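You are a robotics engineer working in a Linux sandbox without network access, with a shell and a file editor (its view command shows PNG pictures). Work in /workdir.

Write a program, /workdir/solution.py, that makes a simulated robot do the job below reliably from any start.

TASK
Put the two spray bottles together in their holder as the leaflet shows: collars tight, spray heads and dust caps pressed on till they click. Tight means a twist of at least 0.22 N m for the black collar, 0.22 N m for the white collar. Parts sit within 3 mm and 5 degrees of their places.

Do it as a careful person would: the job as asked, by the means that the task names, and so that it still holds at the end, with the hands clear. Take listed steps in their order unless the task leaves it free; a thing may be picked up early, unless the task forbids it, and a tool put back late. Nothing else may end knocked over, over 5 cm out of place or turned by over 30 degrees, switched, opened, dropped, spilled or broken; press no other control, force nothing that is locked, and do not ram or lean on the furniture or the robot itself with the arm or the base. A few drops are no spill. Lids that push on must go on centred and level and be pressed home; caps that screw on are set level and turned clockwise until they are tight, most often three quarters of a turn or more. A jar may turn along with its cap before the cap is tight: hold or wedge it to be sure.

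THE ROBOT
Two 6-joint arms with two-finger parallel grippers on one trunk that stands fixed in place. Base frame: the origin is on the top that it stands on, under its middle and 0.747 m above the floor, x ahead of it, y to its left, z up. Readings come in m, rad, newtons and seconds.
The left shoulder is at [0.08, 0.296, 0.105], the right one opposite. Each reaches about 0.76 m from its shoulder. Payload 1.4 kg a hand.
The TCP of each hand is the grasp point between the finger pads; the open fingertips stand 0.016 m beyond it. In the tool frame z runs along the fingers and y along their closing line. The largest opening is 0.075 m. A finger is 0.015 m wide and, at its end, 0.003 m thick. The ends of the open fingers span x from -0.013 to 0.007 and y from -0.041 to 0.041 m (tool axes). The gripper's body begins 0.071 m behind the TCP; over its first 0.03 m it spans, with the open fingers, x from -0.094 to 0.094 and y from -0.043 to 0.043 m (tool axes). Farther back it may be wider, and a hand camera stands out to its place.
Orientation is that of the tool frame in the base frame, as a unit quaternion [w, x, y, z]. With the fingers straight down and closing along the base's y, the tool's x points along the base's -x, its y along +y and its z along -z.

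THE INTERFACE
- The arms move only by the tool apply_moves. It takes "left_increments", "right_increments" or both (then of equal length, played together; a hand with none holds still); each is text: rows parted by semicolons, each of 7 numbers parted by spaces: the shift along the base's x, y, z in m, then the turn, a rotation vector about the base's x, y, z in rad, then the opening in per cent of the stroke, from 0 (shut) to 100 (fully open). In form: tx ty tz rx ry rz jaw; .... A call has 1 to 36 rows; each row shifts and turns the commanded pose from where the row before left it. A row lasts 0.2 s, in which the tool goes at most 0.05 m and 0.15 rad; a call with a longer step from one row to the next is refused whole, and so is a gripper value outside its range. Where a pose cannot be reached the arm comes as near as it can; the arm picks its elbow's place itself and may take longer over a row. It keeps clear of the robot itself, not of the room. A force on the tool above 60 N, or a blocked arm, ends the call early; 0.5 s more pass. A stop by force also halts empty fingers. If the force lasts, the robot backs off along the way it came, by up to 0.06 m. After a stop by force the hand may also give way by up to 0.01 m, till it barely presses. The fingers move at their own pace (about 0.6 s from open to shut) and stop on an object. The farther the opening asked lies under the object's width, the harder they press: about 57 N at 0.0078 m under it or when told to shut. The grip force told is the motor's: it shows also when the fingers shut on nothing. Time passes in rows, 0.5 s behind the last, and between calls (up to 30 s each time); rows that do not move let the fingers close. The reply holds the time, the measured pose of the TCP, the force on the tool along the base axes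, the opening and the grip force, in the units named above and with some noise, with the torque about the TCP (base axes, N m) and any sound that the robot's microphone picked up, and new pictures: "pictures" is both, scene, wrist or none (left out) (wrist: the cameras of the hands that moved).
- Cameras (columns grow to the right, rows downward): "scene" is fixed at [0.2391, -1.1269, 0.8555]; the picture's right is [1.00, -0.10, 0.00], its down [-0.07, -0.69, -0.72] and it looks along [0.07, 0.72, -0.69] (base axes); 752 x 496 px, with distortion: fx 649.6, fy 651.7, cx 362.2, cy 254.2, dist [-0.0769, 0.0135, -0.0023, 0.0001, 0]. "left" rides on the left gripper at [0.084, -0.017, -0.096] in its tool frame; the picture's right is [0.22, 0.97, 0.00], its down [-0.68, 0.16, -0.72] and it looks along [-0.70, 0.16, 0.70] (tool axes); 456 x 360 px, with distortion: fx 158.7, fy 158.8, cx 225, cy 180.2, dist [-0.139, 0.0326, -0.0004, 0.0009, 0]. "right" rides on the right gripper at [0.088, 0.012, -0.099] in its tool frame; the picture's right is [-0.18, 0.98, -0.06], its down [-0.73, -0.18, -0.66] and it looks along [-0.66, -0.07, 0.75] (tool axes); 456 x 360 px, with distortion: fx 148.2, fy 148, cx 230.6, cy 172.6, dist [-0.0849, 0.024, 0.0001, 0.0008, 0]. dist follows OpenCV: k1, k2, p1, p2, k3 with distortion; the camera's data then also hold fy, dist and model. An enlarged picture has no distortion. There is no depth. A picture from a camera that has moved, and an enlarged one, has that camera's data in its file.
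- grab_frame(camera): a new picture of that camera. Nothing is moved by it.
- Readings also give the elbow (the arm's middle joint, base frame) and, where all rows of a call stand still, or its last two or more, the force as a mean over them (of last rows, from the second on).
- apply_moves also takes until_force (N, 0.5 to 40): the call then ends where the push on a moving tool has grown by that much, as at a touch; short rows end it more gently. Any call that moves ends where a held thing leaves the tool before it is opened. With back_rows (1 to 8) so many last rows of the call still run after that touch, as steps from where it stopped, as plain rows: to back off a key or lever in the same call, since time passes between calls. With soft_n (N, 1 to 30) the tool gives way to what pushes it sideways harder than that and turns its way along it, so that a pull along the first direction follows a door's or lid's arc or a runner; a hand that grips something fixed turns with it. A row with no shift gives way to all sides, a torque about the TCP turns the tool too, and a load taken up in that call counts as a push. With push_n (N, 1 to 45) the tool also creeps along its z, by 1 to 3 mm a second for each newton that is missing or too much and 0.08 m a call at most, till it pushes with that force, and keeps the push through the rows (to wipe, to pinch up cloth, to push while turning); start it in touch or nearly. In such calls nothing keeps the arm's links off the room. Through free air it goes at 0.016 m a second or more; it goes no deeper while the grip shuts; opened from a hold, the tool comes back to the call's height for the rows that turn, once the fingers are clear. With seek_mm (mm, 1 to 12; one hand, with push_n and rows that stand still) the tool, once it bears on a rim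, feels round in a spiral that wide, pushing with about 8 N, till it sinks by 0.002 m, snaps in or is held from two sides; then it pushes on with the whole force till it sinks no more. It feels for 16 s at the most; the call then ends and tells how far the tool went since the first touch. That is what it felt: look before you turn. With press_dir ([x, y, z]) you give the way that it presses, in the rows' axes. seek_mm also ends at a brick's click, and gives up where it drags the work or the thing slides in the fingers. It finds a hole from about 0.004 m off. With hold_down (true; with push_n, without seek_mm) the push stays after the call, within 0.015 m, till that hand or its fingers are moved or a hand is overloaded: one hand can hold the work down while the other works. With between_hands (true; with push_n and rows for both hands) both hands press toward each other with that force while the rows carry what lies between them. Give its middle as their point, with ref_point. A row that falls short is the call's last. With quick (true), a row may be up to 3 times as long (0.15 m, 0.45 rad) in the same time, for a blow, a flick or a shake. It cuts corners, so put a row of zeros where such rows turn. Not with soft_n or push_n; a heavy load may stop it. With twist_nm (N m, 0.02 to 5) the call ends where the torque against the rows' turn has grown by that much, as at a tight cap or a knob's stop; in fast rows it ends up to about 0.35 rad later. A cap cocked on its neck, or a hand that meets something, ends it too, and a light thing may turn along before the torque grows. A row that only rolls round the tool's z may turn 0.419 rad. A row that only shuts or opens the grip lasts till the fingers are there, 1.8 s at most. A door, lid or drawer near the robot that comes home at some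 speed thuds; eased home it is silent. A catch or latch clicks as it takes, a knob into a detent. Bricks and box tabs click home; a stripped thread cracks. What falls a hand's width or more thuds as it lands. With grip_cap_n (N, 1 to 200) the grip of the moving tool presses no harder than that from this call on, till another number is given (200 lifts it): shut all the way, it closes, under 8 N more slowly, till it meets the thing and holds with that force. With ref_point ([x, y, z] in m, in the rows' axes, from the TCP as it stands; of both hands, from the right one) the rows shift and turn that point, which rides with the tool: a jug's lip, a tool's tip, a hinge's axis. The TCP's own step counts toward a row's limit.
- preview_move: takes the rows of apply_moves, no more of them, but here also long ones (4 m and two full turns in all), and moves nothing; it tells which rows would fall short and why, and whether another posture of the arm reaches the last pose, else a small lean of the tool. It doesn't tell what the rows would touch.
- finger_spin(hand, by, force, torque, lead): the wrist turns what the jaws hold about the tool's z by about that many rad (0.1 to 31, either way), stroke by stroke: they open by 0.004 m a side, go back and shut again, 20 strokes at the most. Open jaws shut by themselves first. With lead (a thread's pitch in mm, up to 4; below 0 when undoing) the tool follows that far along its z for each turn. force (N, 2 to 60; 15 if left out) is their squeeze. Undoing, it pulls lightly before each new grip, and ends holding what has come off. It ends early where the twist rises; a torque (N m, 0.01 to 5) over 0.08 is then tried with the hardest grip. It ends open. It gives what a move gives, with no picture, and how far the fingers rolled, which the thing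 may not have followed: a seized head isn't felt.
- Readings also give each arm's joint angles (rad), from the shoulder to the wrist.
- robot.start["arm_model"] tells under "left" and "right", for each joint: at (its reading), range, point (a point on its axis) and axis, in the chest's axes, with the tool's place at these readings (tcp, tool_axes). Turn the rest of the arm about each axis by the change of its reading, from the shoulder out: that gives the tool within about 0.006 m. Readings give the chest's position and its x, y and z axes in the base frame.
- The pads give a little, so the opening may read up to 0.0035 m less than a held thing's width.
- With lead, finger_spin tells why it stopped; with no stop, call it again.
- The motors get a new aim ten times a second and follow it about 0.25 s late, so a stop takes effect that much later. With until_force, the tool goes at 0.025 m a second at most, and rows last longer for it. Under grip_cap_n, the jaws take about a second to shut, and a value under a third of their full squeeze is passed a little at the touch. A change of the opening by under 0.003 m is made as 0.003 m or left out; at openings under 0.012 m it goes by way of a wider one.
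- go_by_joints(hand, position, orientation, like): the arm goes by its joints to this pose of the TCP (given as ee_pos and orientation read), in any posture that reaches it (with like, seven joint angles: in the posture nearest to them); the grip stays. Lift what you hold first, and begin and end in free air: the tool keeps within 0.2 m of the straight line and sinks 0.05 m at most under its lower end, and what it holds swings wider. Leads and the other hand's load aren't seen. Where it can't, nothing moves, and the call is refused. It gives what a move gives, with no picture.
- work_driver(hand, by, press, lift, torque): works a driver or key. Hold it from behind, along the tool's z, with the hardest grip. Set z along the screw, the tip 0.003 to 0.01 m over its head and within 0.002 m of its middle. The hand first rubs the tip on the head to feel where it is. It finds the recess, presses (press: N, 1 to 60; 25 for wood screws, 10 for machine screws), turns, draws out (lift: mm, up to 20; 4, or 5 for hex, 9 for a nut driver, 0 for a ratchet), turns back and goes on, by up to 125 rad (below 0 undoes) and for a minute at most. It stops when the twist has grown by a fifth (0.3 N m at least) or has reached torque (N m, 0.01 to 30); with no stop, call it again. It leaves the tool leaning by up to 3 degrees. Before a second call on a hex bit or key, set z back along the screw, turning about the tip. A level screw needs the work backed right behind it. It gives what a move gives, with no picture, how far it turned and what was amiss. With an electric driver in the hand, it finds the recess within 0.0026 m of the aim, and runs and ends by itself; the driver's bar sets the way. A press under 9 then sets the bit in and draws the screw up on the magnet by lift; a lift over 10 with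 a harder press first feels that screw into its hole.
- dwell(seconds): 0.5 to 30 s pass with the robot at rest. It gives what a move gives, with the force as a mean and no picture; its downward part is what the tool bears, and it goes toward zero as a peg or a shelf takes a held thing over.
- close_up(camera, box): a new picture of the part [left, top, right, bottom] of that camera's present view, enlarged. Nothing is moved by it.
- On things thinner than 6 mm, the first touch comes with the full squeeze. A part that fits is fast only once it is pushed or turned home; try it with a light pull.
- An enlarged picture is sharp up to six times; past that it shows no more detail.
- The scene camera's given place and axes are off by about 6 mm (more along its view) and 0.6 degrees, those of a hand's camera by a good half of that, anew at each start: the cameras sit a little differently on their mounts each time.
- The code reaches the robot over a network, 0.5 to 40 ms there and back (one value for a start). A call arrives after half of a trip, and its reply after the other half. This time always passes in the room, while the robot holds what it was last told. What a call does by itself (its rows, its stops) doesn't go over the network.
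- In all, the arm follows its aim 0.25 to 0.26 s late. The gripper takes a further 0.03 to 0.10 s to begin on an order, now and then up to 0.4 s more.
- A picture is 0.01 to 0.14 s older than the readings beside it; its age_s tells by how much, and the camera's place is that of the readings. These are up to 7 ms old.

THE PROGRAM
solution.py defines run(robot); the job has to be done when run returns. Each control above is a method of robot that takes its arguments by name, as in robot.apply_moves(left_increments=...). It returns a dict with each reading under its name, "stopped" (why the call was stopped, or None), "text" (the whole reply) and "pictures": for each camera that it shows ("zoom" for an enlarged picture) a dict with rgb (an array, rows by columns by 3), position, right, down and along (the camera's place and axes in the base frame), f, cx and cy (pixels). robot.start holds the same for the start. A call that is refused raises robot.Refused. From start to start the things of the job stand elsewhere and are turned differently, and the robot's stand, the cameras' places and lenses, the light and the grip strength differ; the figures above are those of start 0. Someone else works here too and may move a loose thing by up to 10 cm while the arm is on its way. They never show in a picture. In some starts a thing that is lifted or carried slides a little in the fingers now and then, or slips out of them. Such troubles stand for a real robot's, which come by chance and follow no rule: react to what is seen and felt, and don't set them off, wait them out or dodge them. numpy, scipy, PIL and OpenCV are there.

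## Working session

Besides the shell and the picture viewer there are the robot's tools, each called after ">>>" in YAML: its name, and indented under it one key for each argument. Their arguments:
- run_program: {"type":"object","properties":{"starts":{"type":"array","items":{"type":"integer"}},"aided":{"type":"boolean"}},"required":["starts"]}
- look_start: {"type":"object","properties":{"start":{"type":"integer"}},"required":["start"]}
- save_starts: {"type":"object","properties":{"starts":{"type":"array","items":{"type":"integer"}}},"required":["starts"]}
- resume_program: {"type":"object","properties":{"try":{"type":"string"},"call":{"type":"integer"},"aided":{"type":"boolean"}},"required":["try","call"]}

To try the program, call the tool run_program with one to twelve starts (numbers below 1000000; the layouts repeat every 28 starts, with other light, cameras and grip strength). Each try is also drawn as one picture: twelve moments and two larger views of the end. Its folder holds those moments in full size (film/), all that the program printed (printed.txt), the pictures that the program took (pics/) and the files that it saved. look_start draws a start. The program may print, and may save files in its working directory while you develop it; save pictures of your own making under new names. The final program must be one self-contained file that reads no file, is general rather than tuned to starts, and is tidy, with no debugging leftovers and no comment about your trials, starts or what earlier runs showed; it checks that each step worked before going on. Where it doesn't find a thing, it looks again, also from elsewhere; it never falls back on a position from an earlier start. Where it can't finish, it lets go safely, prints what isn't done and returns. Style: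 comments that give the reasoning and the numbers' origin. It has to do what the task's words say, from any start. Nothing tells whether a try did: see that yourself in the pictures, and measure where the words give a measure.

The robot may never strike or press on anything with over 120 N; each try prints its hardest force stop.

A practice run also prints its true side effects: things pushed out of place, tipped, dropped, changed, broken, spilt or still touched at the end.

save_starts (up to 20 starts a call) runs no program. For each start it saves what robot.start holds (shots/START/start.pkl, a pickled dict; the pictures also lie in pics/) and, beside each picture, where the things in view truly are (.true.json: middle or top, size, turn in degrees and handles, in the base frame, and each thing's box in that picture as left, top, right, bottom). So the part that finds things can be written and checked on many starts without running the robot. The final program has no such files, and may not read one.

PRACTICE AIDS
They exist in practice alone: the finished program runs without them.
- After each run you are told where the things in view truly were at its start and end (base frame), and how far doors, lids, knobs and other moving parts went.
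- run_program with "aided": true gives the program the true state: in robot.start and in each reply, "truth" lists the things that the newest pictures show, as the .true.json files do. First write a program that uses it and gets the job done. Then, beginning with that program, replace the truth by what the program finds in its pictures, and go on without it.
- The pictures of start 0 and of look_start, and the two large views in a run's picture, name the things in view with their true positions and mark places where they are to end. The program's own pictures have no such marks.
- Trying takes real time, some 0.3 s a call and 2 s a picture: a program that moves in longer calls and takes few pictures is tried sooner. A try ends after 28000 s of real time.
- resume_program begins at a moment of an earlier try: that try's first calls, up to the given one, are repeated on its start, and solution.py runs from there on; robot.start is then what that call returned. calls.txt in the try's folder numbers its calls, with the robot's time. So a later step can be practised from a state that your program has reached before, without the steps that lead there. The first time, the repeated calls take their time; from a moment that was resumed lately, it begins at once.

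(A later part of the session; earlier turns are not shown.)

```bash
cd /workdir && cat src/30_shapes.py && cat src/88_screwing.py
```

```text
# ---------------------------------------------------------------------------------------------
# Shapes. Each tells which of its edges an eye sees, and has convex hulls that hide other things.
# ---------------------------------------------------------------------------------------------

def hull(points):
    """The planes (normal, offset) of the points' convex hull."""
    return np.unique(ConvexHull(points).equations.round(6), axis=0)


def moved_hull(planes, T, grow=0.0):
    """The planes of a hull after the pose T (which may also scale), pushed outward by grow."""
    scale = norm(T[:3, 0])
    normals = planes[:, :3] @ T[:3, :3].T / scale
    return np.column_stack([normals, planes[:, 3] * scale - normals @ T[:3, 3] - grow])


def hidden(points, eye, hulls):
    """Which of the points have one of the hulls between them and the eye."""
    result = np.zeros(len(points), bool)
    for planes in hulls:
        at_eye = planes[:, :3] @ eye + planes[:, 3]
        if at_eye.max() < 0:
            continue
        slope = points @ planes[:, :3].T + planes[:, 3] - at_eye
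        slope[np.abs(slope) < 1e-12] = 1e-12
        crossing = -at_eye / slope
        enter = np.where(slope < 0, crossing, 0).max(1)
        leave = np.where(slope > 0, crossing, 1).min(1)
        result |= np.maximum(enter, 0) < np.minimum(leave, 1)
    return result


def outside(beyond):
    """Signed distance from a box, given how far a point lies beyond each of its pairs of faces."""
    return norm(np.maximum(beyond, 0)) + np.minimum(beyond.max(-1), 0)


def box_distance(points, length, width, low, high):
    return outside(np.abs(points - UP * (low + high) / 2) - [length / 2, width / 2, (high - low) / 2])


def rod_distance(points, a, b):
    along = np.clip(((points - a) * (b - a)).sum(-1) / ((b - a) ** 2).sum(-1), 0, 1)
    return norm(points - a - along[..., None] * (b - a))


def box_corners(x, y, z):
    return np.array([[a, b, c] for a in x for b in y for c in z], float)


def circle(centre, radius, spacing):
    around = np.linspace(0, 2 * math.pi, max(12, int(2 * math.pi * radius / spacing)), endpoint=False)
    return centre + radius * heading(around), heading(around + math.pi / 2)


def stretch(a, b, spacing):
    count = max(1, round(norm(b - a) / spacing))
    return a + np.outer((np.arange(count) + 0.5) / count, b - a), np.tile(unit(b - a), (count, 1))


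def evenly(points, eye):
    """A choice of the points that the eye sees about a millimetre apart.

    Rings seen edge-on crowd into one short line, which would make any straight edge look like a part.
    """
    flat = unit(points - eye) * norm(eye)
    crowd = (cdist(flat, flat) < 1.2 * MM).sum(1)
    return np.arange(len(points)) * 0.618 % 1 * crowd < 3    # steps of the golden ratio leave no clumps


class Turned:
    """A part that is round about its z axis, which points up once the part is in its place.

    profile: (radius, z, shows as a ring) in mm, anticlockwise round the material.
    drums: (radius, from z, to z) in mm, cylinders that together enclose the part.
    spacing: mm between edge points. lean: how far its axis rises when it lies on its side.
    """

    def __init__(self, scale, profile, drums, spacing, lean=0.0):
        profile, self.lean = np.array(profile, float), lean
        self.profile, self.rings = profile[:, :2] * MM * scale, profile[:, 2] > 0
        self.drums, self.spacing = np.array(drums) * MM * scale, spacing * MM
        self.radius = self.profile[:, 0].max()
        self.bottom, self.top = self.profile[:, 1].min(), self.profile[:, 1].max()
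        self.middle = UP * (self.bottom + self.top) / 2
        rim = heading(np.arange(16) * math.pi / 8)
        pieces = [np.vstack([rim * r + UP * low, rim * r + UP * high]) for r, low, high in self.drums]
        self.hulls, self.corners = [hull(p) for p in pieces], np.vstack(pieces)
        # The section in 0.1 mm cells, shrunk by two so that a grazing ray does not count as blocked.
        half = (self.profile - [0, self.bottom]) / (0.1 * MM)
        width = int(half[:, 0].max()) + 4
        cells = np.zeros((int(half[:, 1].max()) + 8, 2 * width + 1), np.uint8)
        for side in (1, -1):
            cv2.fillPoly(cells, [np.round(half * [side, 1] + [width, 4]).astype(np.int32)], 1)
        self.section = cv2.erode(cells, np.ones((5, 5), np.uint8))[:, width:] > 0

    def distance(self, points):
        r, low, high = self.drums.T
        z = points[..., 2:]
        return outside(np.stack([norm(points[..., :2])[..., None] - r, np.maximum(low - z, z - high)], -1)).min(-1)

    def balls(self):
        """Spheres (x, y, z, radius) that stand in for the part while it is carried."""
        found = []
        for r, low, high in self.drums:
            for z in np.linspace(low, high, 2 + int((high - low) / 0.02)):
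                found += [[*(r * heading(a) + UP * z), 0] for a in np.arange(6) * math.pi / 3]
        return np.array(found)

    def blocks_itself(self, points, eye):
        steps = np.linspace(0.08, 1, 60) ** 2 * math.hypot(2 * self.radius, self.top - self.bottom)
        probes = points[:, None] + unit(eye - points)[:, None] * steps[:, None]
        rows = np.clip((probes[..., 2] - self.bottom) / (0.1 * MM) + 4.5, 0, self.section.shape[0] - 1)
        columns = np.minimum(norm(probes[..., :2]) / (0.1 * MM) + 0.5, self.section.shape[1] - 1)
        return self.section[rows.astype(int), columns.astype(int)].any(1)

    def edges(self, eye):
        found = []
        faces = np.diff(self.profile, axis=0)[:, ::-1] * [1, -1]    # outward normals as (radial, z)
        for (r, z), ring, pair in zip(self.profile[1:], self.rings[1:], zip(faces, faces[1:])):
            points, tangents = circle(UP * z, r, self.spacing)
            # A soft bend of the profile shows only where one side of it faces the eye and one does not.
            towards = np.column_stack([points[:, :2] @ eye[:2] / r - r, np.full(len(points), eye[2] - z)])
            shows = ring | ((towards @ pair[0]) * (towards @ pair[1]) < 0)
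            found.append((points[shows], tangents[shows]))
        bearing, away = math.atan2(eye[1], eye[0]), max(math.hypot(eye[0], eye[1]), 1e-9)
        for (r0, z0), (r1, z1) in zip(self.profile, self.profile[1:]):
            if z1 - z0 < 0.5 * MM:
                continue
            # The outline of a cone: the two straight lines on it whose normal is square to the ray.
            cosine = (r0 + (eye[2] - z0) * (r1 - r0) / (z1 - z0)) / away
            if abs(cosine) < 1:
                for side in heading(bearing + np.array([1, -1]) * math.acos(cosine)):
                    a, b = side * r0 + UP * z0, side * r1 + UP * z1
                    found.append(stretch(a, b, self.spacing / max(norm(np.cross(unit(b - a), unit(eye - a))), 0.1)))
        points, tangents = (np.vstack(column) for column in zip(*found))
        seen = ~self.blocks_itself(points, eye)
        seen[seen] = evenly(points[seen], eye)
        return points[seen], tangents[seen]


class Blocks:
    """Boxes (length, width, from z, to z, edge radius) on one axis, and circles (x, y, z, radius), in mm."""

    def __init__(self, scale, boxes, circles, spacing):
        self.boxes, self.spacing = np.array(boxes) * MM * scale, spacing * MM
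        pieces = [box_corners((-l / 2, l / 2), (-w / 2, w / 2), (low, high)) for l, w, low, high, _ in self.boxes]
        self.hulls, self.corners = [hull(p) for p in pieces], np.vstack(pieces)
        self.cores = [moved_hull(h, np.eye(4), -0.1 * MM - box[4]) for h, box in zip(self.hulls, self.boxes)]
        self.top = self.corners[:, 2].max()
        self.middle = UP * self.top / 2
        self.sharp, self.rounded = [circle(c[:3], c[3], self.spacing / 2) for c in np.array(circles) * MM * scale], []
        for corners, rounding in zip(pieces, self.boxes[:, 4]):
            outward = np.sign(corners - corners.mean(0))
            core = corners - rounding * outward
            for i, j in [(i, i + bit) for bit in (1, 2, 4) for i in range(8) if not i & bit]:
                if rounding:
                    self.rounded.append((*stretch(core[i], core[j], self.spacing), outward[i] + outward[j], rounding))
                elif outward[j, 2] > 0 or corners[i, 2] == 0:    # wood standing on wood shows no line
                    self.sharp.append(stretch(core[i], core[j], self.spacing))

    def distance(self, points):
        return np.min([box_distance(points, *box[:4]) for box in self.boxes], 0)

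    def edges(self, eye):
        found = list(self.sharp)
        for points, tangents, outward, rounding in self.rounded:
            # A rounded edge shows only where the ray grazes it.
            normals = unit(np.cross(tangents, eye - points))
            normals *= np.sign(normals @ outward)[:, None]
            grazed = (normals * outward > -1e-9).all(1)
            found.append(((points + rounding * normals)[grazed], tangents[grazed]))
        points, tangents = (np.vstack(column) for column in zip(*found))
        seen = ~hidden(points, eye, self.cores)
        return points[seen], tangents[seen]


class Fingers:
    """The two wedge-shaped fingers in the tool frame, at a given opening."""

    # Cross sections from the tip back: z, x from and to, y from and to (outward from the opening), mm.
    SECTIONS = [(14.2, -5.5, 7.0, -0.35, 2.0), (-13.6, -29.8, 7.5, 0.45, 6.7), (-45, -54, 6.7, 1.9, 20)]
    middle = np.zeros(3)

    def __init__(self, opening, sections=None):
        self.hulls, self.lines = [], []
        for side in (1, -1):
            cuts = [(box_corners(s[1:3], s[3:5] + opening / 2, s[:1]) * [1, side, 1])[[0, 1, 3, 2]]
                    for s in np.array(self.SECTIONS if sections is None else sections) * MM]
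            self.hulls += [hull(np.vstack(pair)) for pair in zip(cuts, cuts[1:])]
            self.lines += [(a, b) for near, far in zip(cuts, cuts[1:]) for a, b in zip(near, far)]
            self.lines += list(zip(cuts[0], np.roll(cuts[0], 1, 0)))

    def edges(self, eye):
        """Only the outline: the faces are all the same dark grey."""
        points, tangents = (np.vstack(c) for c in zip(*[stretch(a, b, MM) for a, b in self.lines]))
        beyond = eye + 3 * (points - eye)
        aside = 0.3 * MM * unit(np.cross(tangents, points - eye))
        seen = hidden(beyond + aside, eye, self.hulls) != hidden(beyond - aside, eye, self.hulls)
        return points[seen], tangents[seen]


BOTTLE_BODY = [(0, 0, 0), (19.1, 0, 1), (21.8, 2.9, 1), (21.8, 58, 0), (21.45, 61, 0), (20.8, 64, 0), (20, 66.6, 0),
               (18.4, 69, 0), (16.5, 71.1, 0), (14.4, 73, 0), (10.05, 76.3, 1)]
BOTTLE_DRUMS = [(21.9, 0, 68), (17.5, 68, 75), (10.1, 75, 90)]


def make_shapes(scale):
    """The kit, as measured in enlarged pictures. All its pieces vary in size by one common factor."""
    return {
        "holder": Blocks(scale, [(163, 95.9, 0, 7.5, 1.7), (126.8, 61.6, 7.5, 24.6, 0)],
                         [(x, 0, 24.6, 22.65) for x in (-32.7, 32.7)]
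                         + [(x, y, 7.6, 3.75) for x in (-71.1, 71.1) for y in (-37.45, 37.45)], 4),
        "rack": Blocks(scale, [(106, 54.1, 0, 88.9, 0)], [], 3),
        "bottle": Turned(scale, BOTTLE_BODY + [(10.05, 90, 1), (7.85, 90, 1), (0, 90, 0)], BOTTLE_DRUMS, 1.5),
        # The pump's origin is the underside of its flange, which rests on the rack or the bottle.
        "pump": Turned(scale, [(0, -81.5, 0), (2, -81.5, 1), (2, -20.5, 0), (5.8, -20.5, 1), (5.8, 0, 0), (9.75, 0, 0),
                               (9.75, 1.9, 1), (5.9, 1.9, 0), (5.9, 14.35, 1), (4.95, 15.35, 0), (2.9, 15.35, 1),
                               (2.9, 23.35, 1), (0, 23.35, 0)],
                       [(2, -81.5, -22), (5.8, -22, 0), (9.8, 0, 1.9), (5.9, 1.9, 15.4), (2.9, 15.4, 23.4)], 0.8, 5.5 * DEG),
        "turret": Turned(scale, [(0, 0, 0), (6, 0, 0), (6, 14, 0), (0, 14, 0)], [(6, 0, 14)], 1),    # has the pump's colour
        "stem": Turned(scale, [(0, 10, 0), (5.9, 10, 0), (5.9, 14.35, 1), (4.95, 15.35, 0), (2.9, 15.35, 1), (2.9, 22.7, 0),
                               (2.3, 23.35, 1), (0, 23.35, 0)], [(5.9, 10, 15.4), (2.9, 15.4, 23.4)], 0.5),    # what a collar leaves in sight
        "collar": Turned(scale, [(0, 0, 0), (10.8, 0, 1), (13.8, 0, 1), (13.7, 14.25, 1), (10.4, 14.25, 0),
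                                 (10.4, 19.55, 1), (6.4, 19.55, 1), (0, 19.55, 0)],
                         [(14, 0, 14.3), (10.5, 14.3, 20)], 1),
        "head": Turned(scale, [(0, 0, 0), (3, 0, 1), (7.2, 0, 1), (7.2, 13.15, 1), (6.27, 14.15, 1), (0, 14.15, 0)],
                       [(7.2, 0, 14.2)], 0.7),
        "cap": Turned(scale, [(0, 0, 0), (11.3, 0, 1), (12.45, 0, 1), (12.45, 32.1, 0), (11.3, 33.6, 1), (0, 33.6, 0)],
                      [(12.5, 0, 33.6)], 1),
    }


def closed_bottle(scale, low):
    """A bottle with its pump in and its collar on, the collar's lower rim that many mm above the bottom."""
    step, top = low + 14.25, low + 19.55
    turret = max(top + 1.1, 105.65)
    return Turned(scale, BOTTLE_BODY + [(10.05, low, 0), (13.8, low, 1), (13.7, step, 1), (10.4, step, 0), (10.4, top, 1),
                                        (5.9, top, 0), (5.9, turret - 1, 0), (4.95, turret, 0), (2.9, turret, 1),
                                        (2.9, 113.65, 1), (0, 113.65, 0)],
                  BOTTLE_DRUMS + [(14, low, step), (10.5, step, top), (5.9, top, turret), (2.9, turret, 113.7)], 1)


class Leaflet:
    """The leaflet: a board that leans back 30 degrees over a flat foot. Its print faces -y."""

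    WIDTH, LEAN, HEIGHT, FOOT = 0.425, 0.155, 0.268, 0.195    # it varies by 7 % as a whole

    def __init__(self, scale):
        self.corners = scale * np.array([[x, y, z] for x in (-self.WIDTH / 2, self.WIDTH / 2)
                                         for y, z in ((0, 0), (self.FOOT, 0), (self.LEAN, self.HEIGHT))])
        self.hulls = [hull(self.corners)]
        self.middle = (self.corners.min(0) + self.corners.max(0)) / 2

    def distance(self, points):
        planes = self.hulls[0]
        return np.maximum((points @ planes[:, :3].T + planes[:, 3]).max(-1),
                          outside(np.abs(points - self.middle) - np.ptp(self.corners, axis=0) / 2))

    def edges(self, eye):
        rim = self.corners[[0, 3, 5, 2, 0]]
        return [np.vstack(c) for c in zip(*[stretch(a, b, 0.008) for a, b in zip(rim, rim[1:])])]


class Thing:
    """Something on the table. pose is None while it is in a hand or while its place is not known."""

    def __init__(self, name, shape, place=None):
        self.name, self.kind, self.shape, self.pose = name, name.split()[-1], shape, place
        self.last_seen = None

    @property
    def middle(self):
        return carry(self.pose, self.shape.middle)


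# ---------------------------------------------------------------------------------------------
# Screwing a collar tight. A bottle turns freely in its socket, and the other arm cannot reach it
# there. So the worker starts the thread and lifts the bottle by its collar; between the arms the
# helper takes it from below and turns it, and the worker puts it back.
# ---------------------------------------------------------------------------------------------

TIGHT = 0.22           # N m, from the task
OVERLAP = 0.026        # how far the helper's fingertips reach up the bottle
HELPER_STANDOFF = 0.07
ROLL = 1.3             # rad to either side of the roll joint's middle, which has 2.06


def firmest(twists):
    """The greatest twist that two readings in a row bear out."""
    return max([(a + b) / 2 for a, b in zip(twists, twists[1:])], default=0.0)


def tight_enough(twists):
    """Half as much again as is asked; or 0.9 rad past snug, for by then the collar only turns between the pads."""
    return firmest(twists) > 1.5 * TIGHT or len(twists) > 18


class Screwing(Seating):
    def turn_on(self, kit):
        """Turn the held collar clockwise as far as the arm can. A push of 10 N keeps the bottle from turning along."""
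        arm, point, turns = self.worker, carry(self.grip, UP * HOLDS["collar"].height), BEARINGS[:13]
        centre = carry(arm.tool, point)
        tools = upright(centre - np.outer(turns, UP * LEAD), -turns) @ shifted(arm.tool, -centre)
        able = np.isfinite(self.awkwardness(arm, self.held, tools, self.width + 0.008, HOLDS["bottle"].lift, 0.1).cumsum())
        if able.sum() < 2:
            raise Trouble(f"the arm has no room to turn the {self.held.name}")
        trace("thread", able.sum())
        tools = tools[able]
        stations = [(tools[0], 3), (tools[0], 7)] + [(T, 10) for T in (tools[0], *tools, tools[-1])] + [(tools[-1], 5), (tools[-1], 0)]
        arm.follow(np.array([arm.bearing_down(T, force, point) for T, force in stations]))
        kit.turned = turns[able][-1]

    def lift_by_collar(self, kit):
        """Raise the held collar. If the bottle comes along, it counts as the held part from then on."""
        bottle = kit["bottle"]
        self.worker.grip(0, grip_cap_n=200)
        self.landing = self.worker.tool
        if not self.has_caught(kit, HOLDS["bottle"].lift):
            kit.turned, bottle.shape = 0.0, self.shapes["bottle"]
            return False
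        self.measure_held()
        self.held, self.grip = bottle, self.grip @ upright(-UP * self.rise(kit, "collar"))
        self.landing = bottle.pose = kit["pump"].pose = None
        self.done.discard(bottle)
        self.note_turn(kit, DEG)
        return True

    def note_turn(self, kit, angle):
        """The held bottle has been screwed that much farther into its collar."""
        before = self.rise(kit, "collar")
        kit.turned = min(kit.turned + angle, THREAD)
        self.grip = self.grip @ upright(UP * (before - self.rise(kit, "collar")))
        self.held.shape = closed_bottle(self.scale, self.rise(kit, "collar") / self.scale / MM)

    def start_thread(self, kit):
        """Get the bottle to hang from its collar in the worker's hand."""
        collar = kit["collar"]
        if collar is not self.held and (kit.turned or kit.lies_under(collar.pose) and self.is_seated(kit, "collar")):
            self.seize_in_place(collar, self.seat(kit, "collar"))
            if self.lift_by_collar(kit):
                return
        elif collar is not self.held:
            self.fetch(collar, self.seat(kit, "collar"))
        for _ in range(3):
            self.insert(kit)
            self.turn_on(kit)
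            if self.lift_by_collar(kit):
                return
        raise Trouble(f"the {collar.name} does not take the thread")

    def helper_poses(self, bottle, rolls, standoff=0.0):
        """The helper's tool on the axis of a bottle at that pose, for angles of its roll joint."""
        T = bottle @ upright(UP * (OVERLAP - FINGERTIP - standoff))
        level = unit(np.cross(UP, T[..., :3, 2]))
        return pose(np.stack([np.cross(level, T[..., :3, 2]), level, T[..., :3, 2]], -1), T[..., :3, 3]) @ upright([0, 0, 0], rolls)

    def meeting_cost(self, places):
        """For poses of the held bottle: low is good, as is room for both arms. Above 10 if they cannot meet there."""
        worker, helper = self.worker, self.helper
        stations = [(worker, places @ inverse(self.grip), 0.06, self.load())]
        stations += [(helper, self.helper_poses(places, roll, standoff), 0.14, ())    # more slack, as it may be uncalibrated
                     for roll, standoff in ((0, HELPER_STANDOFF), (ROLL, 0), (-ROLL, 0), (0, 0), (ROLL / 2, 0), (-ROLL / 2, 0))]
        joints = [arm.calibration.joints(tools) for arm, tools, _, _ in stations]
        spare = np.min([arm.slack(q) - least for (arm, _, least, _), q in zip(stations, joints)], 0)
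        gap, able = np.full(len(places), -0.1), np.flatnonzero(spare > 0)[:1000]
        gap[able] = np.min([arm.ball_gaps(q[able], STROKE, load, [worker]).min(-1)
                            for (arm, _, _, load), q in zip(stations, joints)], 0) - 0.025
        return 3 * places[:, 2, 3] + np.maximum(0.15 - spare, 0) + 8 * np.maximum(0.025 - gap, 0) + 10 * (gap < 0)

    def present(self):
        """Hold the bottle out, about level, between the arms. The best of many random poses are varied to find better ones."""
        towards = math.copysign(math.pi / 2, self.worker.links.foot[1])
        # x, y, z, then the axis' bearing and slope, and the turn about it.
        best, spread = np.array([[0.27, 0, 0.31, towards, math.pi / 2, 0]]), np.array([0.14, 0.15, 0.19, 0.5, 0.4, math.pi])
        for shrink in (1, 0.3, 0.2, 0.1):
            tried = np.vstack([best, self.random.choice(best, 10000) + shrink * self.random.uniform(-spread, spread, (10000, 6))])
            places = pose(about(2, tried[:, 3]) @ about(1, tried[:, 4]) @ about(2, tried[:, 5]), tried[:, :3])
            cost = self.meeting_cost(places)
            order = np.argsort(cost)[:30]
            best = tried[order]
        trace("present", cost[order[[0, -1]]], best[0])
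        goals = self.worker.calibration.joints(places[order] @ inverse(self.grip))[cost[order] < 10]
        if not self.worker.try_travel(goals[::10], self.load(), 0.15):
            raise Trouble("there is no room for the hands to meet")

    def sight_presented(self, guess, reach):
        """Where the helper's camera sees the bottle. Its readings are off, but by the same wherever it goes nearby."""
        shape, picture = self.held.shape, self.helper.look(surround(self.held.shape, guess, reach))
        if picture is None:
            raise Trouble(f"the {self.helper.side} camera does not face the {self.held.name}")
        expected = inverse(picture.eye) @ guess
        middle = carry(expected, shape.middle)
        guesses = [pose(expected[:3, :3] @ rot([a, b, 0]), middle) @ upright(-shape.middle) for a in (-3 * reach, 0, 3 * reach) for b in (-3 * reach, 0, 3 * reach)]
        fit = best_fit(Fit([(picture, shape, [])], lambda x: [nudged(T, x)], [reach] * 3 + [4 * reach] * 3, reaches=(14, 10, 7, 4, 2.5))
                       for _, T in likely_places(picture, shape, guesses, [], reach, 4))
        trace("presented", fit, fit and between(guess, picture.eye @ fit.poses[0]) * 1e3)
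        if not fit or fit.score < 0.25:
            raise Trouble(f"the {self.helper.side} camera does not see the {self.held.name}")
        return picture.eye @ fit.poses[0]

    def roll_helper(self, seen, start, end):
        helper = self.helper
        rolls = np.linspace(start, end, 2 + int(abs(end - start) / 0.13))
        helper.follow(np.array([helper.joints_for(T) for T in self.helper_poses(seen, rolls)]))

    def stroke(self, seen, twists):
        """Turn the bottle through the helper's range, or until it is tight. Returns the roll at the end.

        twists gathers the readings from the moment that the collar is snug; the thread alone takes 0.05 N m.
        """
        worker, helper, roll = self.worker, self.helper, -ROLL
        while roll < ROLL - 0.01 and not tight_enough(twists):
            roll += 0.05 if twists else 0.26
            reply = helper.line(nudged(self.helper_poses(seen, roll, -(roll + ROLL) * LEAD), helper.bias))
            worker.note(reply)
            if reply["stopped"]:
                raise Trouble(f"the turn was stopped ({reply['stopped']})")
            # Friction adds to the driving arm's reading what it takes from the other's, so the mean is fair.
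            twist = (worker.torque @ self.grip[:3, 2] - helper.torque[2]) / 2
            trace("twist", roll, twist, worker.torque @ self.grip[:3, 2], worker.force, worker.opening * 1e3)
            if max(twists[-4:] + [twist]) > 0.13:
                twists.append(twist)
            elif firmest(twists) < TIGHT:
                twists.clear()
        return roll

    def tighten(self, kit):
        """With the helper, screw the held bottle into its collar; True if it has got tight."""
        helper, bottle, twists, roll = self.helper, self.held, [], 0.0
        self.present()
        self.measure_held()
        bottle.pose = seen = self.held_pose    # on the map for as long as the helper has to keep clear of it
        was_held_at = carry(self.grip, UP * self.rise(kit, "collar"))
        helper.asked_opening = STROKE
        helper.travel(helper.calibration.joints(self.helper_poses(seen, 0, HELPER_STANDOFF)))
        way_in = [helper.joints]
        try:
            for reach, standoff in ((0.04, 0.045), (0.012, 0)):
                seen = self.sight_presented(seen, reach)
                helper.settle(self.helper_poses(seen, 0, standoff), 0.002)
                way_in.append(helper.joints)
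            for _ in range(9):
                self.roll_helper(seen, roll, -ROLL)
                roll, seen = -ROLL, self.sight_presented(seen, 0.008)
                helper.settle(self.helper_poses(seen, roll), 0.0012)
                helper.grip(0, grip_cap_n=200)
                roll = self.stroke(seen, twists)
                self.note_turn(kit, THREAD if firmest(twists) > TIGHT else roll + ROLL)
                helper.grip(STROKE)
                self.measure_held()
                # A collar that has crept far between the pads had better be put back and taken anew.
                if tight_enough(twists) or norm(carry(self.grip, UP * self.rise(kit, "collar")) - was_held_at) > 0.006:
                    break
        finally:
            helper.grip(STROKE)
            with suppress(Trouble):
                if roll:
                    self.roll_helper(seen, roll, 0)
            helper.sweep([helper.joints, *way_in[::-1]], 0.08)
            self.park(helper)
            bottle.pose = None
        print(f"{kit['collar'].name}: turned with {firmest(twists):.2f} N m")
        return firmest(twists) > TIGHT + 0.03    # the readings' noise
```

```bash
cd /workdir && cat src/84_grasping.py src/85_handling.py
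```

```text
# ---------------------------------------------------------------------------------------------
# Choosing grasps. The parts are round, so the tool may stand at any bearing about their axis, but
# its tilt to that axis stays as it was picked. Where no one grasp suits both a part's resting
# place and its seat, the part is set down in between, and the other arm may take it on from there.
# ---------------------------------------------------------------------------------------------

# height: where on its axis a part is held. floor: how low on it the fingertips may come. width: its
# thickness there. squeeze: N. lift: how far above its seat it is clear of what it goes into or over.
Hold = namedtuple("Hold", "height floor width squeeze lift")
HOLDS = {"bottle": Hold(0.048, 0.030, 0.0436, 35, 0.026), "pump": Hold(0.0098, 0.0028, 0.0118, 20, 0.089),
         "collar": Hold(0.0072, 0.0, 0.0276, 25, 0.032), "head": Hold(0.0083, 0.0, 0.0144, 20, 0.013),
         "cap": Hold(0.019, 0.005, 0.0249, 20, 0.033)}
Grasp = namedtuple("Grasp", "tool width cost")    # tool: its pose in the part's frame
Pick = namedtuple("Pick", "arm grasp turned opening goal")
FINGERTIP = 0.016    # beyond the TCP
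PADS = upright([0, 0, 0.009])    # where they touch a part, in the tool frame
BEARINGS = np.arange(0, 360, 10) * DEG
SPINS = upright([0, 0, 0], BEARINGS)
HOP_COST = 1.0       # for each pick
FAR_ARM_COST = 3.0   # for the arm that stands farther from the holder
TURN_COSTS = (8, 5, 2, 0.7, 0.4, 0.2, 0)    # by the steps of bearing through which a collar can be screwed on at first


def grasps_of(part, scale):
    """All grasps of a part, as one Grasp of arrays. Deep ones from straight above, across the axis, cost least."""
    hold, shape, found = HOLDS[part.kind], part.shape, []
    for past, cost in ((0.008, 0), (0.0055, 0.15), (0.0035, 0.6)):    # how far the fingertips reach past the axis
        for tilt in np.arange(-175, 181, 5) * DEG:
            R, height = about(1, -tilt) @ FINGERS_DOWN, hold.height + 0.0022 * math.cos(tilt)
            if height - past * math.cos(tilt) - 0.0065 * abs(math.sin(tilt)) > hold.floor:    # the tips are 13 mm wide
                found.append((pose(R, UP * height - R[:, 2] * (FINGERTIP - past)), hold.width, cost + 0.5 * abs(tilt)))
        if is_small(part):
            for R in about(0, [math.pi / 2, -math.pi / 2]) @ FINGERS_DOWN:    # end to end, only to shift it
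                found.append((pose(R, shape.middle - R[:, 2] * (FINGERTIP - past)), shape.top / scale, cost + 1.5))
    return Grasp(*(np.array(column) for column in zip(*found)))


def lies(place):
    return bool(abs(place[2, 2]) < 0.7)


def drawn_back(arm, T, distance):
    """Tool poses moved away from the work, half along the fingers and half upward.

    Far out the tool also tips outward a little, since the arm may have no length to spare.
    """
    outward = (T[..., :3, 3] - arm.links.foot) * [1, 1, 0]
    tip = np.cross(unit(outward), UP) * (1.5 * distance * (norm(outward) > 0.3))[..., None]
    return pose(rot(tip) @ T[..., :3, :3], T[..., :3, 3] + distance * unit(UP - T[..., :3, 2]))


class Grasping(Search):
    held = None     # the part in the worker's hand
    grip = None     # its pose in the tool frame
    width = None    # its thickness between the pads
    landing = None  # the tool's pose when that part met its seat, for as long as it may have caught there

    def standoff(self, part):
        """From how far the fingers come at a part, so that they start clear of it."""
        height = (inverse(self.grip) @ PADS)[2, 3] if part is self.held else HOLDS[part.kind].height
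        return part.shape.top - height + 0.022

    def awkwardness(self, arm, part, tools, opening, lift, care):
        """A cost for each tool pose and the way to and from it; infinite where the arm cannot do that.

        lift: how far the tool must be able to go straight up. care: 1 for the full margins.
        """
        # The fingers come from above, and a part on the table leaves no room for one finger much below the other.
        cost = np.where((np.abs(tools[:, 2, 1]) < 0.55) & (tools[:, 2, 2] < 0.05), 8 * tools[:, 2, 1] ** 2, np.inf)
        ignore = [part] + [self.worker] * (arm is not self.worker)    # the worker would make room first
        for station in range(3 if lift else 2):
            left = np.flatnonzero(np.isfinite(cost))
            if not len(left):
                break
            T = tools[left]
            q = arm.calibration.joints([T, drawn_back(arm, T, self.standoff(part)), shifted(T, UP * lift)][station])
            slack = arm.slack(q)
            cost[left] += np.where(slack > 0.04 * care, np.maximum(0.25 - slack, 0), np.inf)
            left, q = left[slack > 0.04 * care], q[slack > 0.04 * care]
            gaps = arm.ball_gaps(q, opening, ignore=ignore)
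            gaps[:, FINGERTIPS] += 0.0025    # they have to come close to what the part rests on
            strain = 0.04 * np.abs(q[:, 5]) + 0.15 * (q[:, 4] - math.pi / 2) ** 2 + 12 * norm(np.maximum(0.015 - gaps, 0))
            cost[left] += np.where(gaps.min(-1) > 0.004 * care, strain, np.inf)
        return cost

    def options(self, arm, part, grasps, place, play=0.011, lift=0.0, twist=False, care=1.0, spins=SPINS):
        """For each grasp of a part at that place: the least cost, and the place as turned about its axis for it.

        play: by how much the jaws are wider than the part. twist: whether the tool is to turn clockwise from there.
        """
        turned = place @ spins
        tools, cost = turned @ grasps.tool[:, None], np.zeros((len(grasps.tool), len(spins)))
        for width in np.unique(grasps.width):
            rows = grasps.width == width
            cost[rows] = self.awkwardness(arm, part, tools[rows].reshape(-1, 4, 4), width + play, lift, care).reshape(-1, len(spins))
        if twist:
            ahead = [np.roll(cost, step, 1) for step in range(len(TURN_COSTS))]
            cost = np.min([np.mean(ahead[:steps + 1], 0) + extra for steps, extra in enumerate(TURN_COSTS)], 0)
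        return cost.min(1), turned[cost.argmin(1)]

    def ways_to_pick(self, arm, part, grasps):
        """For each grasp: its cost, the part's pose once the jaws have shut, and their play before."""
        centre, lift = carry(part.pose, UP * HOLDS[part.kind].height), HOLDS[part.kind].lift * self.sunk(part)
        # Where room is short the jaws open less, or meet a small lying part askew: it swivels as they close.
        skews = np.array([0, 0] + [-10, 10, -20, 20] * (lies(part.pose) and is_small(part))) * DEG
        plays = np.append(0.012, 0.006 + 0.02 * np.abs(skews[1:]))
        places = upright(centre, skews) @ shifted(part.pose, -centre)
        costs, turned = (np.array(c) for c in zip(*[self.options(arm, part, grasps, place, play, lift)
                                                    for place, play in zip(places, plays)]))
        costs[1:] += 0.5 + 4 * np.abs(skews[1:, None])
        best = costs.argmin(0)
        return costs.min(0), turned[best, np.arange(len(best))], plays[best]

    def sunk(self, part):
        """Whether a part stands in or over something, so that it has to come off straight up."""
        return not lies(part.pose) and part.pose[2, 2] > 0 and part.pose[2, 3] > 0.005

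    def free_places(self, part, count, lean):
        """Poses in which the part could be let go, leaning by up to that much, from which it drops onto a face."""
        # Between things that stand on the table there is table.
        corners = np.array(self.on_table + [self.holder.middle] + [arm.links.foot for arm in self.room.arms] * 2) * [1, 1, 0]
        spots = self.random.dirichlet(np.full(len(corners), 0.15), 600) @ corners
        gaps = self.room.gaps(spots + UP * 0.005, [part, *self.room.arms])
        spots = spots[np.argsort(-np.minimum(gaps, 0.07), kind="stable")[:count]]
        faces = ALL_FACES[part.kind][:2] + ["side"]
        return [self.random.choice(resting_poses(part.shape, spot, faces[n % len(faces)], self.random.uniform(-0.7, 1) * lean))
                for n, spot in enumerate(spots)]

    def plan(self, part, seat, twist=False):
        """The next pick on a part's way to its seat. Its goal is a place to set it down, or None for the seat.

        Returns None if the fingers cannot get round the part where it is.
        """
        grasps, arms, places = grasps_of(part, self.scale), self.arms_by_distance(self.holder.middle), []
        picks = [self.ways_to_pick(arm, part, grasps) for arm in arms]
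        if not np.isfinite([pick[0] for pick in picks]).any():
            return None
        # By place (where it is, its seat, then free places), arm and grasp.
        costs = [[pick[0] for pick in picks],
                 np.array([self.options(arm, part, grasps, seat, lift=HOLDS[part.kind].lift, twist=twist)[0] for arm in arms])]
        if part.kind == "head":    # only from 5 degrees back to 25 forward can the wrist push hard, and the camera aim well
            tilts = np.arctan2(grasps.tool[:, 0, 2], -grasps.tool[:, 2, 2])
            costs[1] += np.clip(np.abs(tilts / DEG - 10) - 15, 0, 25) / 4
        extra = HOP_COST + grasps.cost + [[0], [FAR_ARM_COST]]
        for more, lean, good_enough in ((0, 0, 4), (18, 0, 7), (24, 0, np.inf), (48, 0.4, np.inf)):
            for place in self.free_places(part, more, lean):
                places.append(place)
                costs.append([self.options(arm, part, grasps, place, care=1.2, spins=SPINS[::3])[0] for arm in arms])
            table = np.array(costs)
            hops = np.array([(row + table + extra).min((1, 2)) for row in table])
            onward = np.where(np.arange(len(hops)) == 1, 0, np.inf)
            for _ in range(3):
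                onward = np.minimum(onward, (hops + onward).min(1))
            goal = (hops[0] + onward).argmin()
            if (hops[0] + onward)[goal] < good_enough:
                who, how = np.unravel_index((table[0] + table[goal] + extra).argmin(), extra.shape)
                grasp = Grasp(*(column[how] for column in grasps))
                trace("plan " + part.name, arms[who].side, "goal", goal, "tilt %.0f" % (math.atan2(grasp.tool[0, 2], -grasp.tool[2, 2]) / DEG), "w", grasp.width,
                      "costs", np.array([table[0, who, how], table[goal, who, how], grasp.cost, onward[goal]]), "play", picks[who][2][how])
                return Pick(arms[who], grasp, inverse(part.pose) @ picks[who][1][how], grasp.width + picks[who][2][how],
                            None if goal == 1 else places[goal - 2])
        raise Trouble(f"no grasp takes the {part.name} to its place")


# ---------------------------------------------------------------------------------------------
# Picking parts up and setting them down.
# ---------------------------------------------------------------------------------------------

class Handling(Grasping):
    @property
    def held_pose(self):
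        return self.worker.tool @ self.grip

    def load(self):
        balls = self.held.shape.balls()
        return [np.column_stack([carry(self.grip, balls[:, :3]), balls[:, 3]])]

    def blockers(self, picture, part):
        """What may hide a resting part: the other things on the map, and the one in the hand."""
        held = [moved_hull(h, inverse(picture.eye) @ self.held_pose) for h in self.held.shape.hulls] if self.held else []
        return self.room.blockers(picture, [part]) + held

    def sighting(self, part, guesses, reach, height):
        """A close-up of a resting part and its fit from each guess; None for one that the picture does not bear out."""
        points = surround(part.shape, part.pose, reach + 0.004)
        picture = self.worker.look(points[points[:, 2] > part.pose[2, 3] - 0.04 - reach])    # not a pump's hidden tube
        if picture is None:
            return None, [None] * len(guesses)
        fits = [fit_resting(picture, part.shape, [guess], self.blockers(picture, part), reach, height) for guess in guesses]
        trace("see " + part.name, *[x for fit in fits if fit for x in (fit, fit.x * 1e3)], fits[0] and fits[0].pose[:3, 3] * 1e3)
        part.vanished = all(fit and fit.score < 0.12 and fit.share > 0.5 for fit in fits)
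        return picture, [fit if fit and fit.score > LEAST_SCORE[part.kind] - 0.1 and len(fit.support) > 50 and fit.share > 0.15
                         and abs(fit.x[2]) < 0.003 + 2 * height else None for fit in fits]

    def measure(self, part, reach, height=0.001):
        """Place a resting part anew, within reach of where it is thought to be; False if it is not there."""
        _, (fit,) = self.sighting(part, [part.pose], reach, height)
        if fit:
            part.pose = fit.pose
        return bool(fit)

    def come_close(self, part, side):
        """Bring the camera near a part, as much as may be on that side of it; False if it cannot get there."""
        arm, target = self.worker, carry(part.pose, UP * HOLDS[part.kind].height)
        q, eyes = arm.viewpoints(target, 0.14 if is_small(part) else 0.18, 0.28, 0.025)
        away = eyes[:, :3, 3] - target
        merit = unit(away) @ unit(side + UP) - 4 * norm(away) - 0.1 * norm(q - arm.joints) + 9 * self.room.in_sight(part, target, eyes)
        return arm.try_travel(q[np.argsort(-merit)])

    def inspect(self, part):
        """Make sure from close by that a loose part is what and where it seems, and which end of it is which."""
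        lead = 0.06 * part.pose[2, 2]    # a head looks much the same either way up, but seldom stands on its top
        flip = pose(about(0, math.pi), 2 * part.shape.middle)
        for side in np.outer([1, -1], part.pose[:3, 2]) if lies(part.pose) else [unit(self.worker.links.foot - part.middle)]:
            self.come_close(part, side)
            guesses = [part.pose, part.pose @ flip] if is_small(part) else [part.pose]
            picture, fits = self.sighting(part, guesses, 0.007 if self.sunk(part) else 0.014, 0.002)
            best = best_fit(filter(None, fits))
            if best is None:
                return False
            part.pose = best.pose if best is fits[0] else best.pose @ flip
            scores = [fit.score if fit else LEAST_SCORE[part.kind] - 0.1 for fit in fits]
            lead += scores[0] - scores[-1]
            if not self.sunk(part):
                if self.coloured_like(picture, part.kind, part.pose, self.room.blockers(picture, [part])) not in (part, None):
                    return False
        trace("lead", lead)
        if lead < 0:
            part.pose = part.pose @ flip
        return True

    def track_down(self, part):
        """Have a fresh, close sighting of a loose part. If it is no longer where it was, search from there."""
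        for _ in range(4):
            place = part.last_seen if part.pose is None else part.middle
            self.employ(next(arm for arm in self.arms_by_distance(place) if len(arm.calibration.hand_views) >= 6))
            if part.pose is None:
                self.worker.rise(0.14)
                self.search([part], place, 0.09, ALL_FACES)
            if self.inspect(part):
                return
            self.mistakes.append((part, part.pose[:3, 3]))
            self.lose(self.rack if self.in_rack(part) else part)
        raise Trouble(f"the {part.name} is not found")

    def grips_it(self):
        return -0.0039 < self.worker.opening - self.width < 0.0015    # the pads give by up to 3.5 mm

    def measure_held(self):
        """Fit the held part in the hand camera's picture, for it may have slid or turned between the pads.

        Returns whether the picture bears it out. If it does not, the part is taken to sit as it did.
        """
        arm, part = self.worker, self.held
        if not self.grips_it():
            raise Trouble(f"the fingers are not on the {part.name}")
        picture = arm.look(surround(part.shape, self.held_pose, 0.012))
        to_camera, blockers = inverse(arm.calibration.mount), self.room.blockers(picture, [part])
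        from_pads = inverse(PADS) @ self.grip

        def place(x):
            return [to_camera @ nudged(PADS, x) @ from_pads]

        def fitted(spread, start):
            return Fit([(picture, part.shape, blockers)], place, spread, start, (12, 8, 4, 2.5))

        guesses = [place([0, 0, 0, 0, tilt, 0])[0] for tilt in np.linspace(-0.3, 0.3, 21)]
        starts = [between(PADS, arm.calibration.mount @ T @ inverse(from_pads))
                  for _, T in likely_places(picture, part.shape, guesses, blockers, 0.01)]
        slid = best_fit(fitted([0.005, 0.001, 0.005, 0.02, 0.2, 0.02], start) for start in [None] + starts)
        # One camera tells distance poorly, so if the part has hardly moved, what was known of it still counts.
        stayed = best_fit(fitted([0.0006, 0.001, 0.0006, 0.01, 0.04, 0.01], start) for start in (None, slid.x))
        fit = slid if norm(slid.x[:3]) > 0.002 and slid.score > stayed.score else stayed
        trace("held " + part.name, fit, fit.x * 1e3, "w", arm.opening * 1e3)
        if fit.score < LEAST_SCORE[part.kind] - (0.08 if fit is slid else 0.15):
            return False
        self.grip = nudged(PADS, fit.x) @ from_pads
        return True

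    def seize(self, part, pick):
        """Shut the fingers on a part, looking twice on the way: someone may have moved it."""
        self.employ(pick.arm)
        arm, grasp = self.worker, pick.turned @ pick.grasp.tool
        wary = self.tries[part] % 2    # by the next try it has been seen afresh, so then it is these views that are poor
        arm.asked_opening = pick.opening + pick.grasp.width * (self.scale - 1)
        arm.travel(arm.calibration.joints(drawn_back(arm, part.pose @ grasp, self.standoff(part))))
        for reach, distance in ((0.008, 0.6 * self.standoff(part)), (0.004, 0)):
            if not self.measure(part, reach) and (part.vanished or distance and wary):
                raise Trouble(f"the {part.name} is not where it was")
            arm.settle(drawn_back(arm, part.pose @ grasp, distance), 0.0007 + 0.02 * distance)
        grips = [inverse(arm.tool) @ part.pose @ turned for turned in (pick.turned, np.eye(4))]    # swivelled by the jaws, or not
        grips = [shifted(grip, carry(inverse(pick.grasp.tool) - grip, UP * HOLDS[part.kind].height) * [0, 1, 0]) for grip in grips]    # and centred
        self.held, self.width, self.landing, part.pose = part, pick.grasp.width * self.scale, None, None
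        arm.grip(0, grip_cap_n=HOLDS[part.kind].squeeze)
        for self.grip in grips:
            if self.grips_it() and self.measure_held():
                return
        self.grip = grips[0]
        if wary or not self.grips_it():
            self.release()
            raise Trouble(f"the fingers have not got the {part.name}")

    def seize_in_place(self, part, place):
        part.pose = place
        pick = self.plan(part, place)
        if pick is None:
            raise Trouble(f"the fingers cannot get at the {part.name}")
        self.seize(part, pick)

    def pick_up(self, part, pick):
        sunk = self.sunk(part)
        self.seize(part, pick)
        arm = self.worker
        arm.pursue(shifted(arm.tool, UP * HOLDS[part.kind].lift) if sunk else drawn_back(arm, arm.tool, self.standoff(part)))

    def bring(self, places, lift, twist=False):
        """Carry the held part to lift above the handiest of the places. Returns that place, turned to suit the arm."""
        arm, grasp = self.worker, Grasp(inverse(self.grip)[None], np.array([self.width]), 0)
        choices = [self.options(arm, self.held, grasp, place, 0.008, lift, twist, care=0.3) for place in places]
        (cost,), (place,) = min(choices, key=lambda choice: choice[0][0])
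        if not np.isfinite(cost):
            raise Trouble(f"the {self.held.name} cannot be set down as it is held")
        arm.travel(arm.calibration.joints(shifted(place, UP * lift) @ grasp.tool[0]), self.load(), 0.15)
        return place

    def release(self):
        arm, part = self.worker, self.held
        part.pose, self.held = self.held_pose, None
        arm.relax()
        arm.grip(arm.opening + 0.009)
        arm.pursue(drawn_back(arm, arm.tool, self.standoff(part)))

    def set_down(self, places):
        part, place = self.held, self.bring(places, 0.012)
        with suppress(Trouble):
            self.measure_held()
        self.worker.descend(place @ inverse(self.grip), 0.012)
        self.release()
        part.pose = place

    def draw_out(self, part):
        """With the shut fingertips behind it, draw a part to where the fingers can get round it."""
        arm, count = self.worker, 6000
        centre, height = part.middle * [1, 1, 0], min(1.2 * part.middle[2], 0.014)
        ways, behind = heading(self.random.uniform(0, 2 * math.pi, count)), self.random.uniform(0.012, 0.045, (count, 1))
        bearing = math.atan2(*(centre - arm.links.foot)[1::-1])
        turns = arm.links.tool(self.random.uniform([bearing - 0.4, 0, 1.4, 0.6, 1.1, -2], [bearing + 0.4, 0, 3.1, 0.6, 2, 2], (count, 6)))
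        starts = pose(turns[:, :3, :3], centre + UP * height - ways * behind) @ upright(-UP * FINGERTIP)
        ends = shifted(starts, ways * (behind + 0.045))
        stations = [shifted(starts, UP * 0.025), starts, ends, shifted(ends, UP * 0.025 - ways * 0.006)]
        room = np.min([self.room.gaps(centre + UP * 0.005 + ways * far, [part, arm]) for far in (0.02, 0.04, 0.06)], 0)
        cost = (np.abs(norm(centre + ways * 0.06 - arm.links.foot) - 0.33) - np.minimum(room, 0.04) + behind[:, 0]
                + 0.03 * turns[:, 2, 2] + 0.02 * np.abs((turns[:, :3, 0] * ways).sum(1)))
        left = np.flatnonzero(room > part.shape.radius)
        for number, T in enumerate(stations):
            q = arm.calibration.joints(T[left])
            left, q = left[arm.slack(q) > 0.04], q[arm.slack(q) > 0.04]
            left = left[arm.ball_gaps(q, 0.002, ignore=[part] * (number > 1)).min(-1) > 0.003]
        if not len(left):
            raise Trouble(f"the fingers cannot get at the {part.name}")
        above, start, end, clear = (T[left[cost[left].argmin()]] for T in stations)
        trace("draw", len(left), start, end[:3, 3])
        arm.asked_opening = 0.002
        arm.travel(arm.calibration.joints(above))
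        arm.settle(above, 0.001)
        for T in (start, start, shifted(start, (end - start)[:3, 3] / 2), end, clear):
            arm.pursue(T, 0.03)
        self.lose(part)

    def fetch(self, part, seat):
        """Get a part into a hand in such a way that it can go to its seat."""
        for _ in range(6):
            self.track_down(part)
            pick = self.plan(part, seat, part.kind == "collar")
            if pick is None:
                self.draw_out(part)
                continue
            self.pick_up(part, pick)
            if pick.goal is None:
                return
            self.set_down([pick.goal])
        raise Trouble(f"no grasp takes the {part.name} to its place")
```

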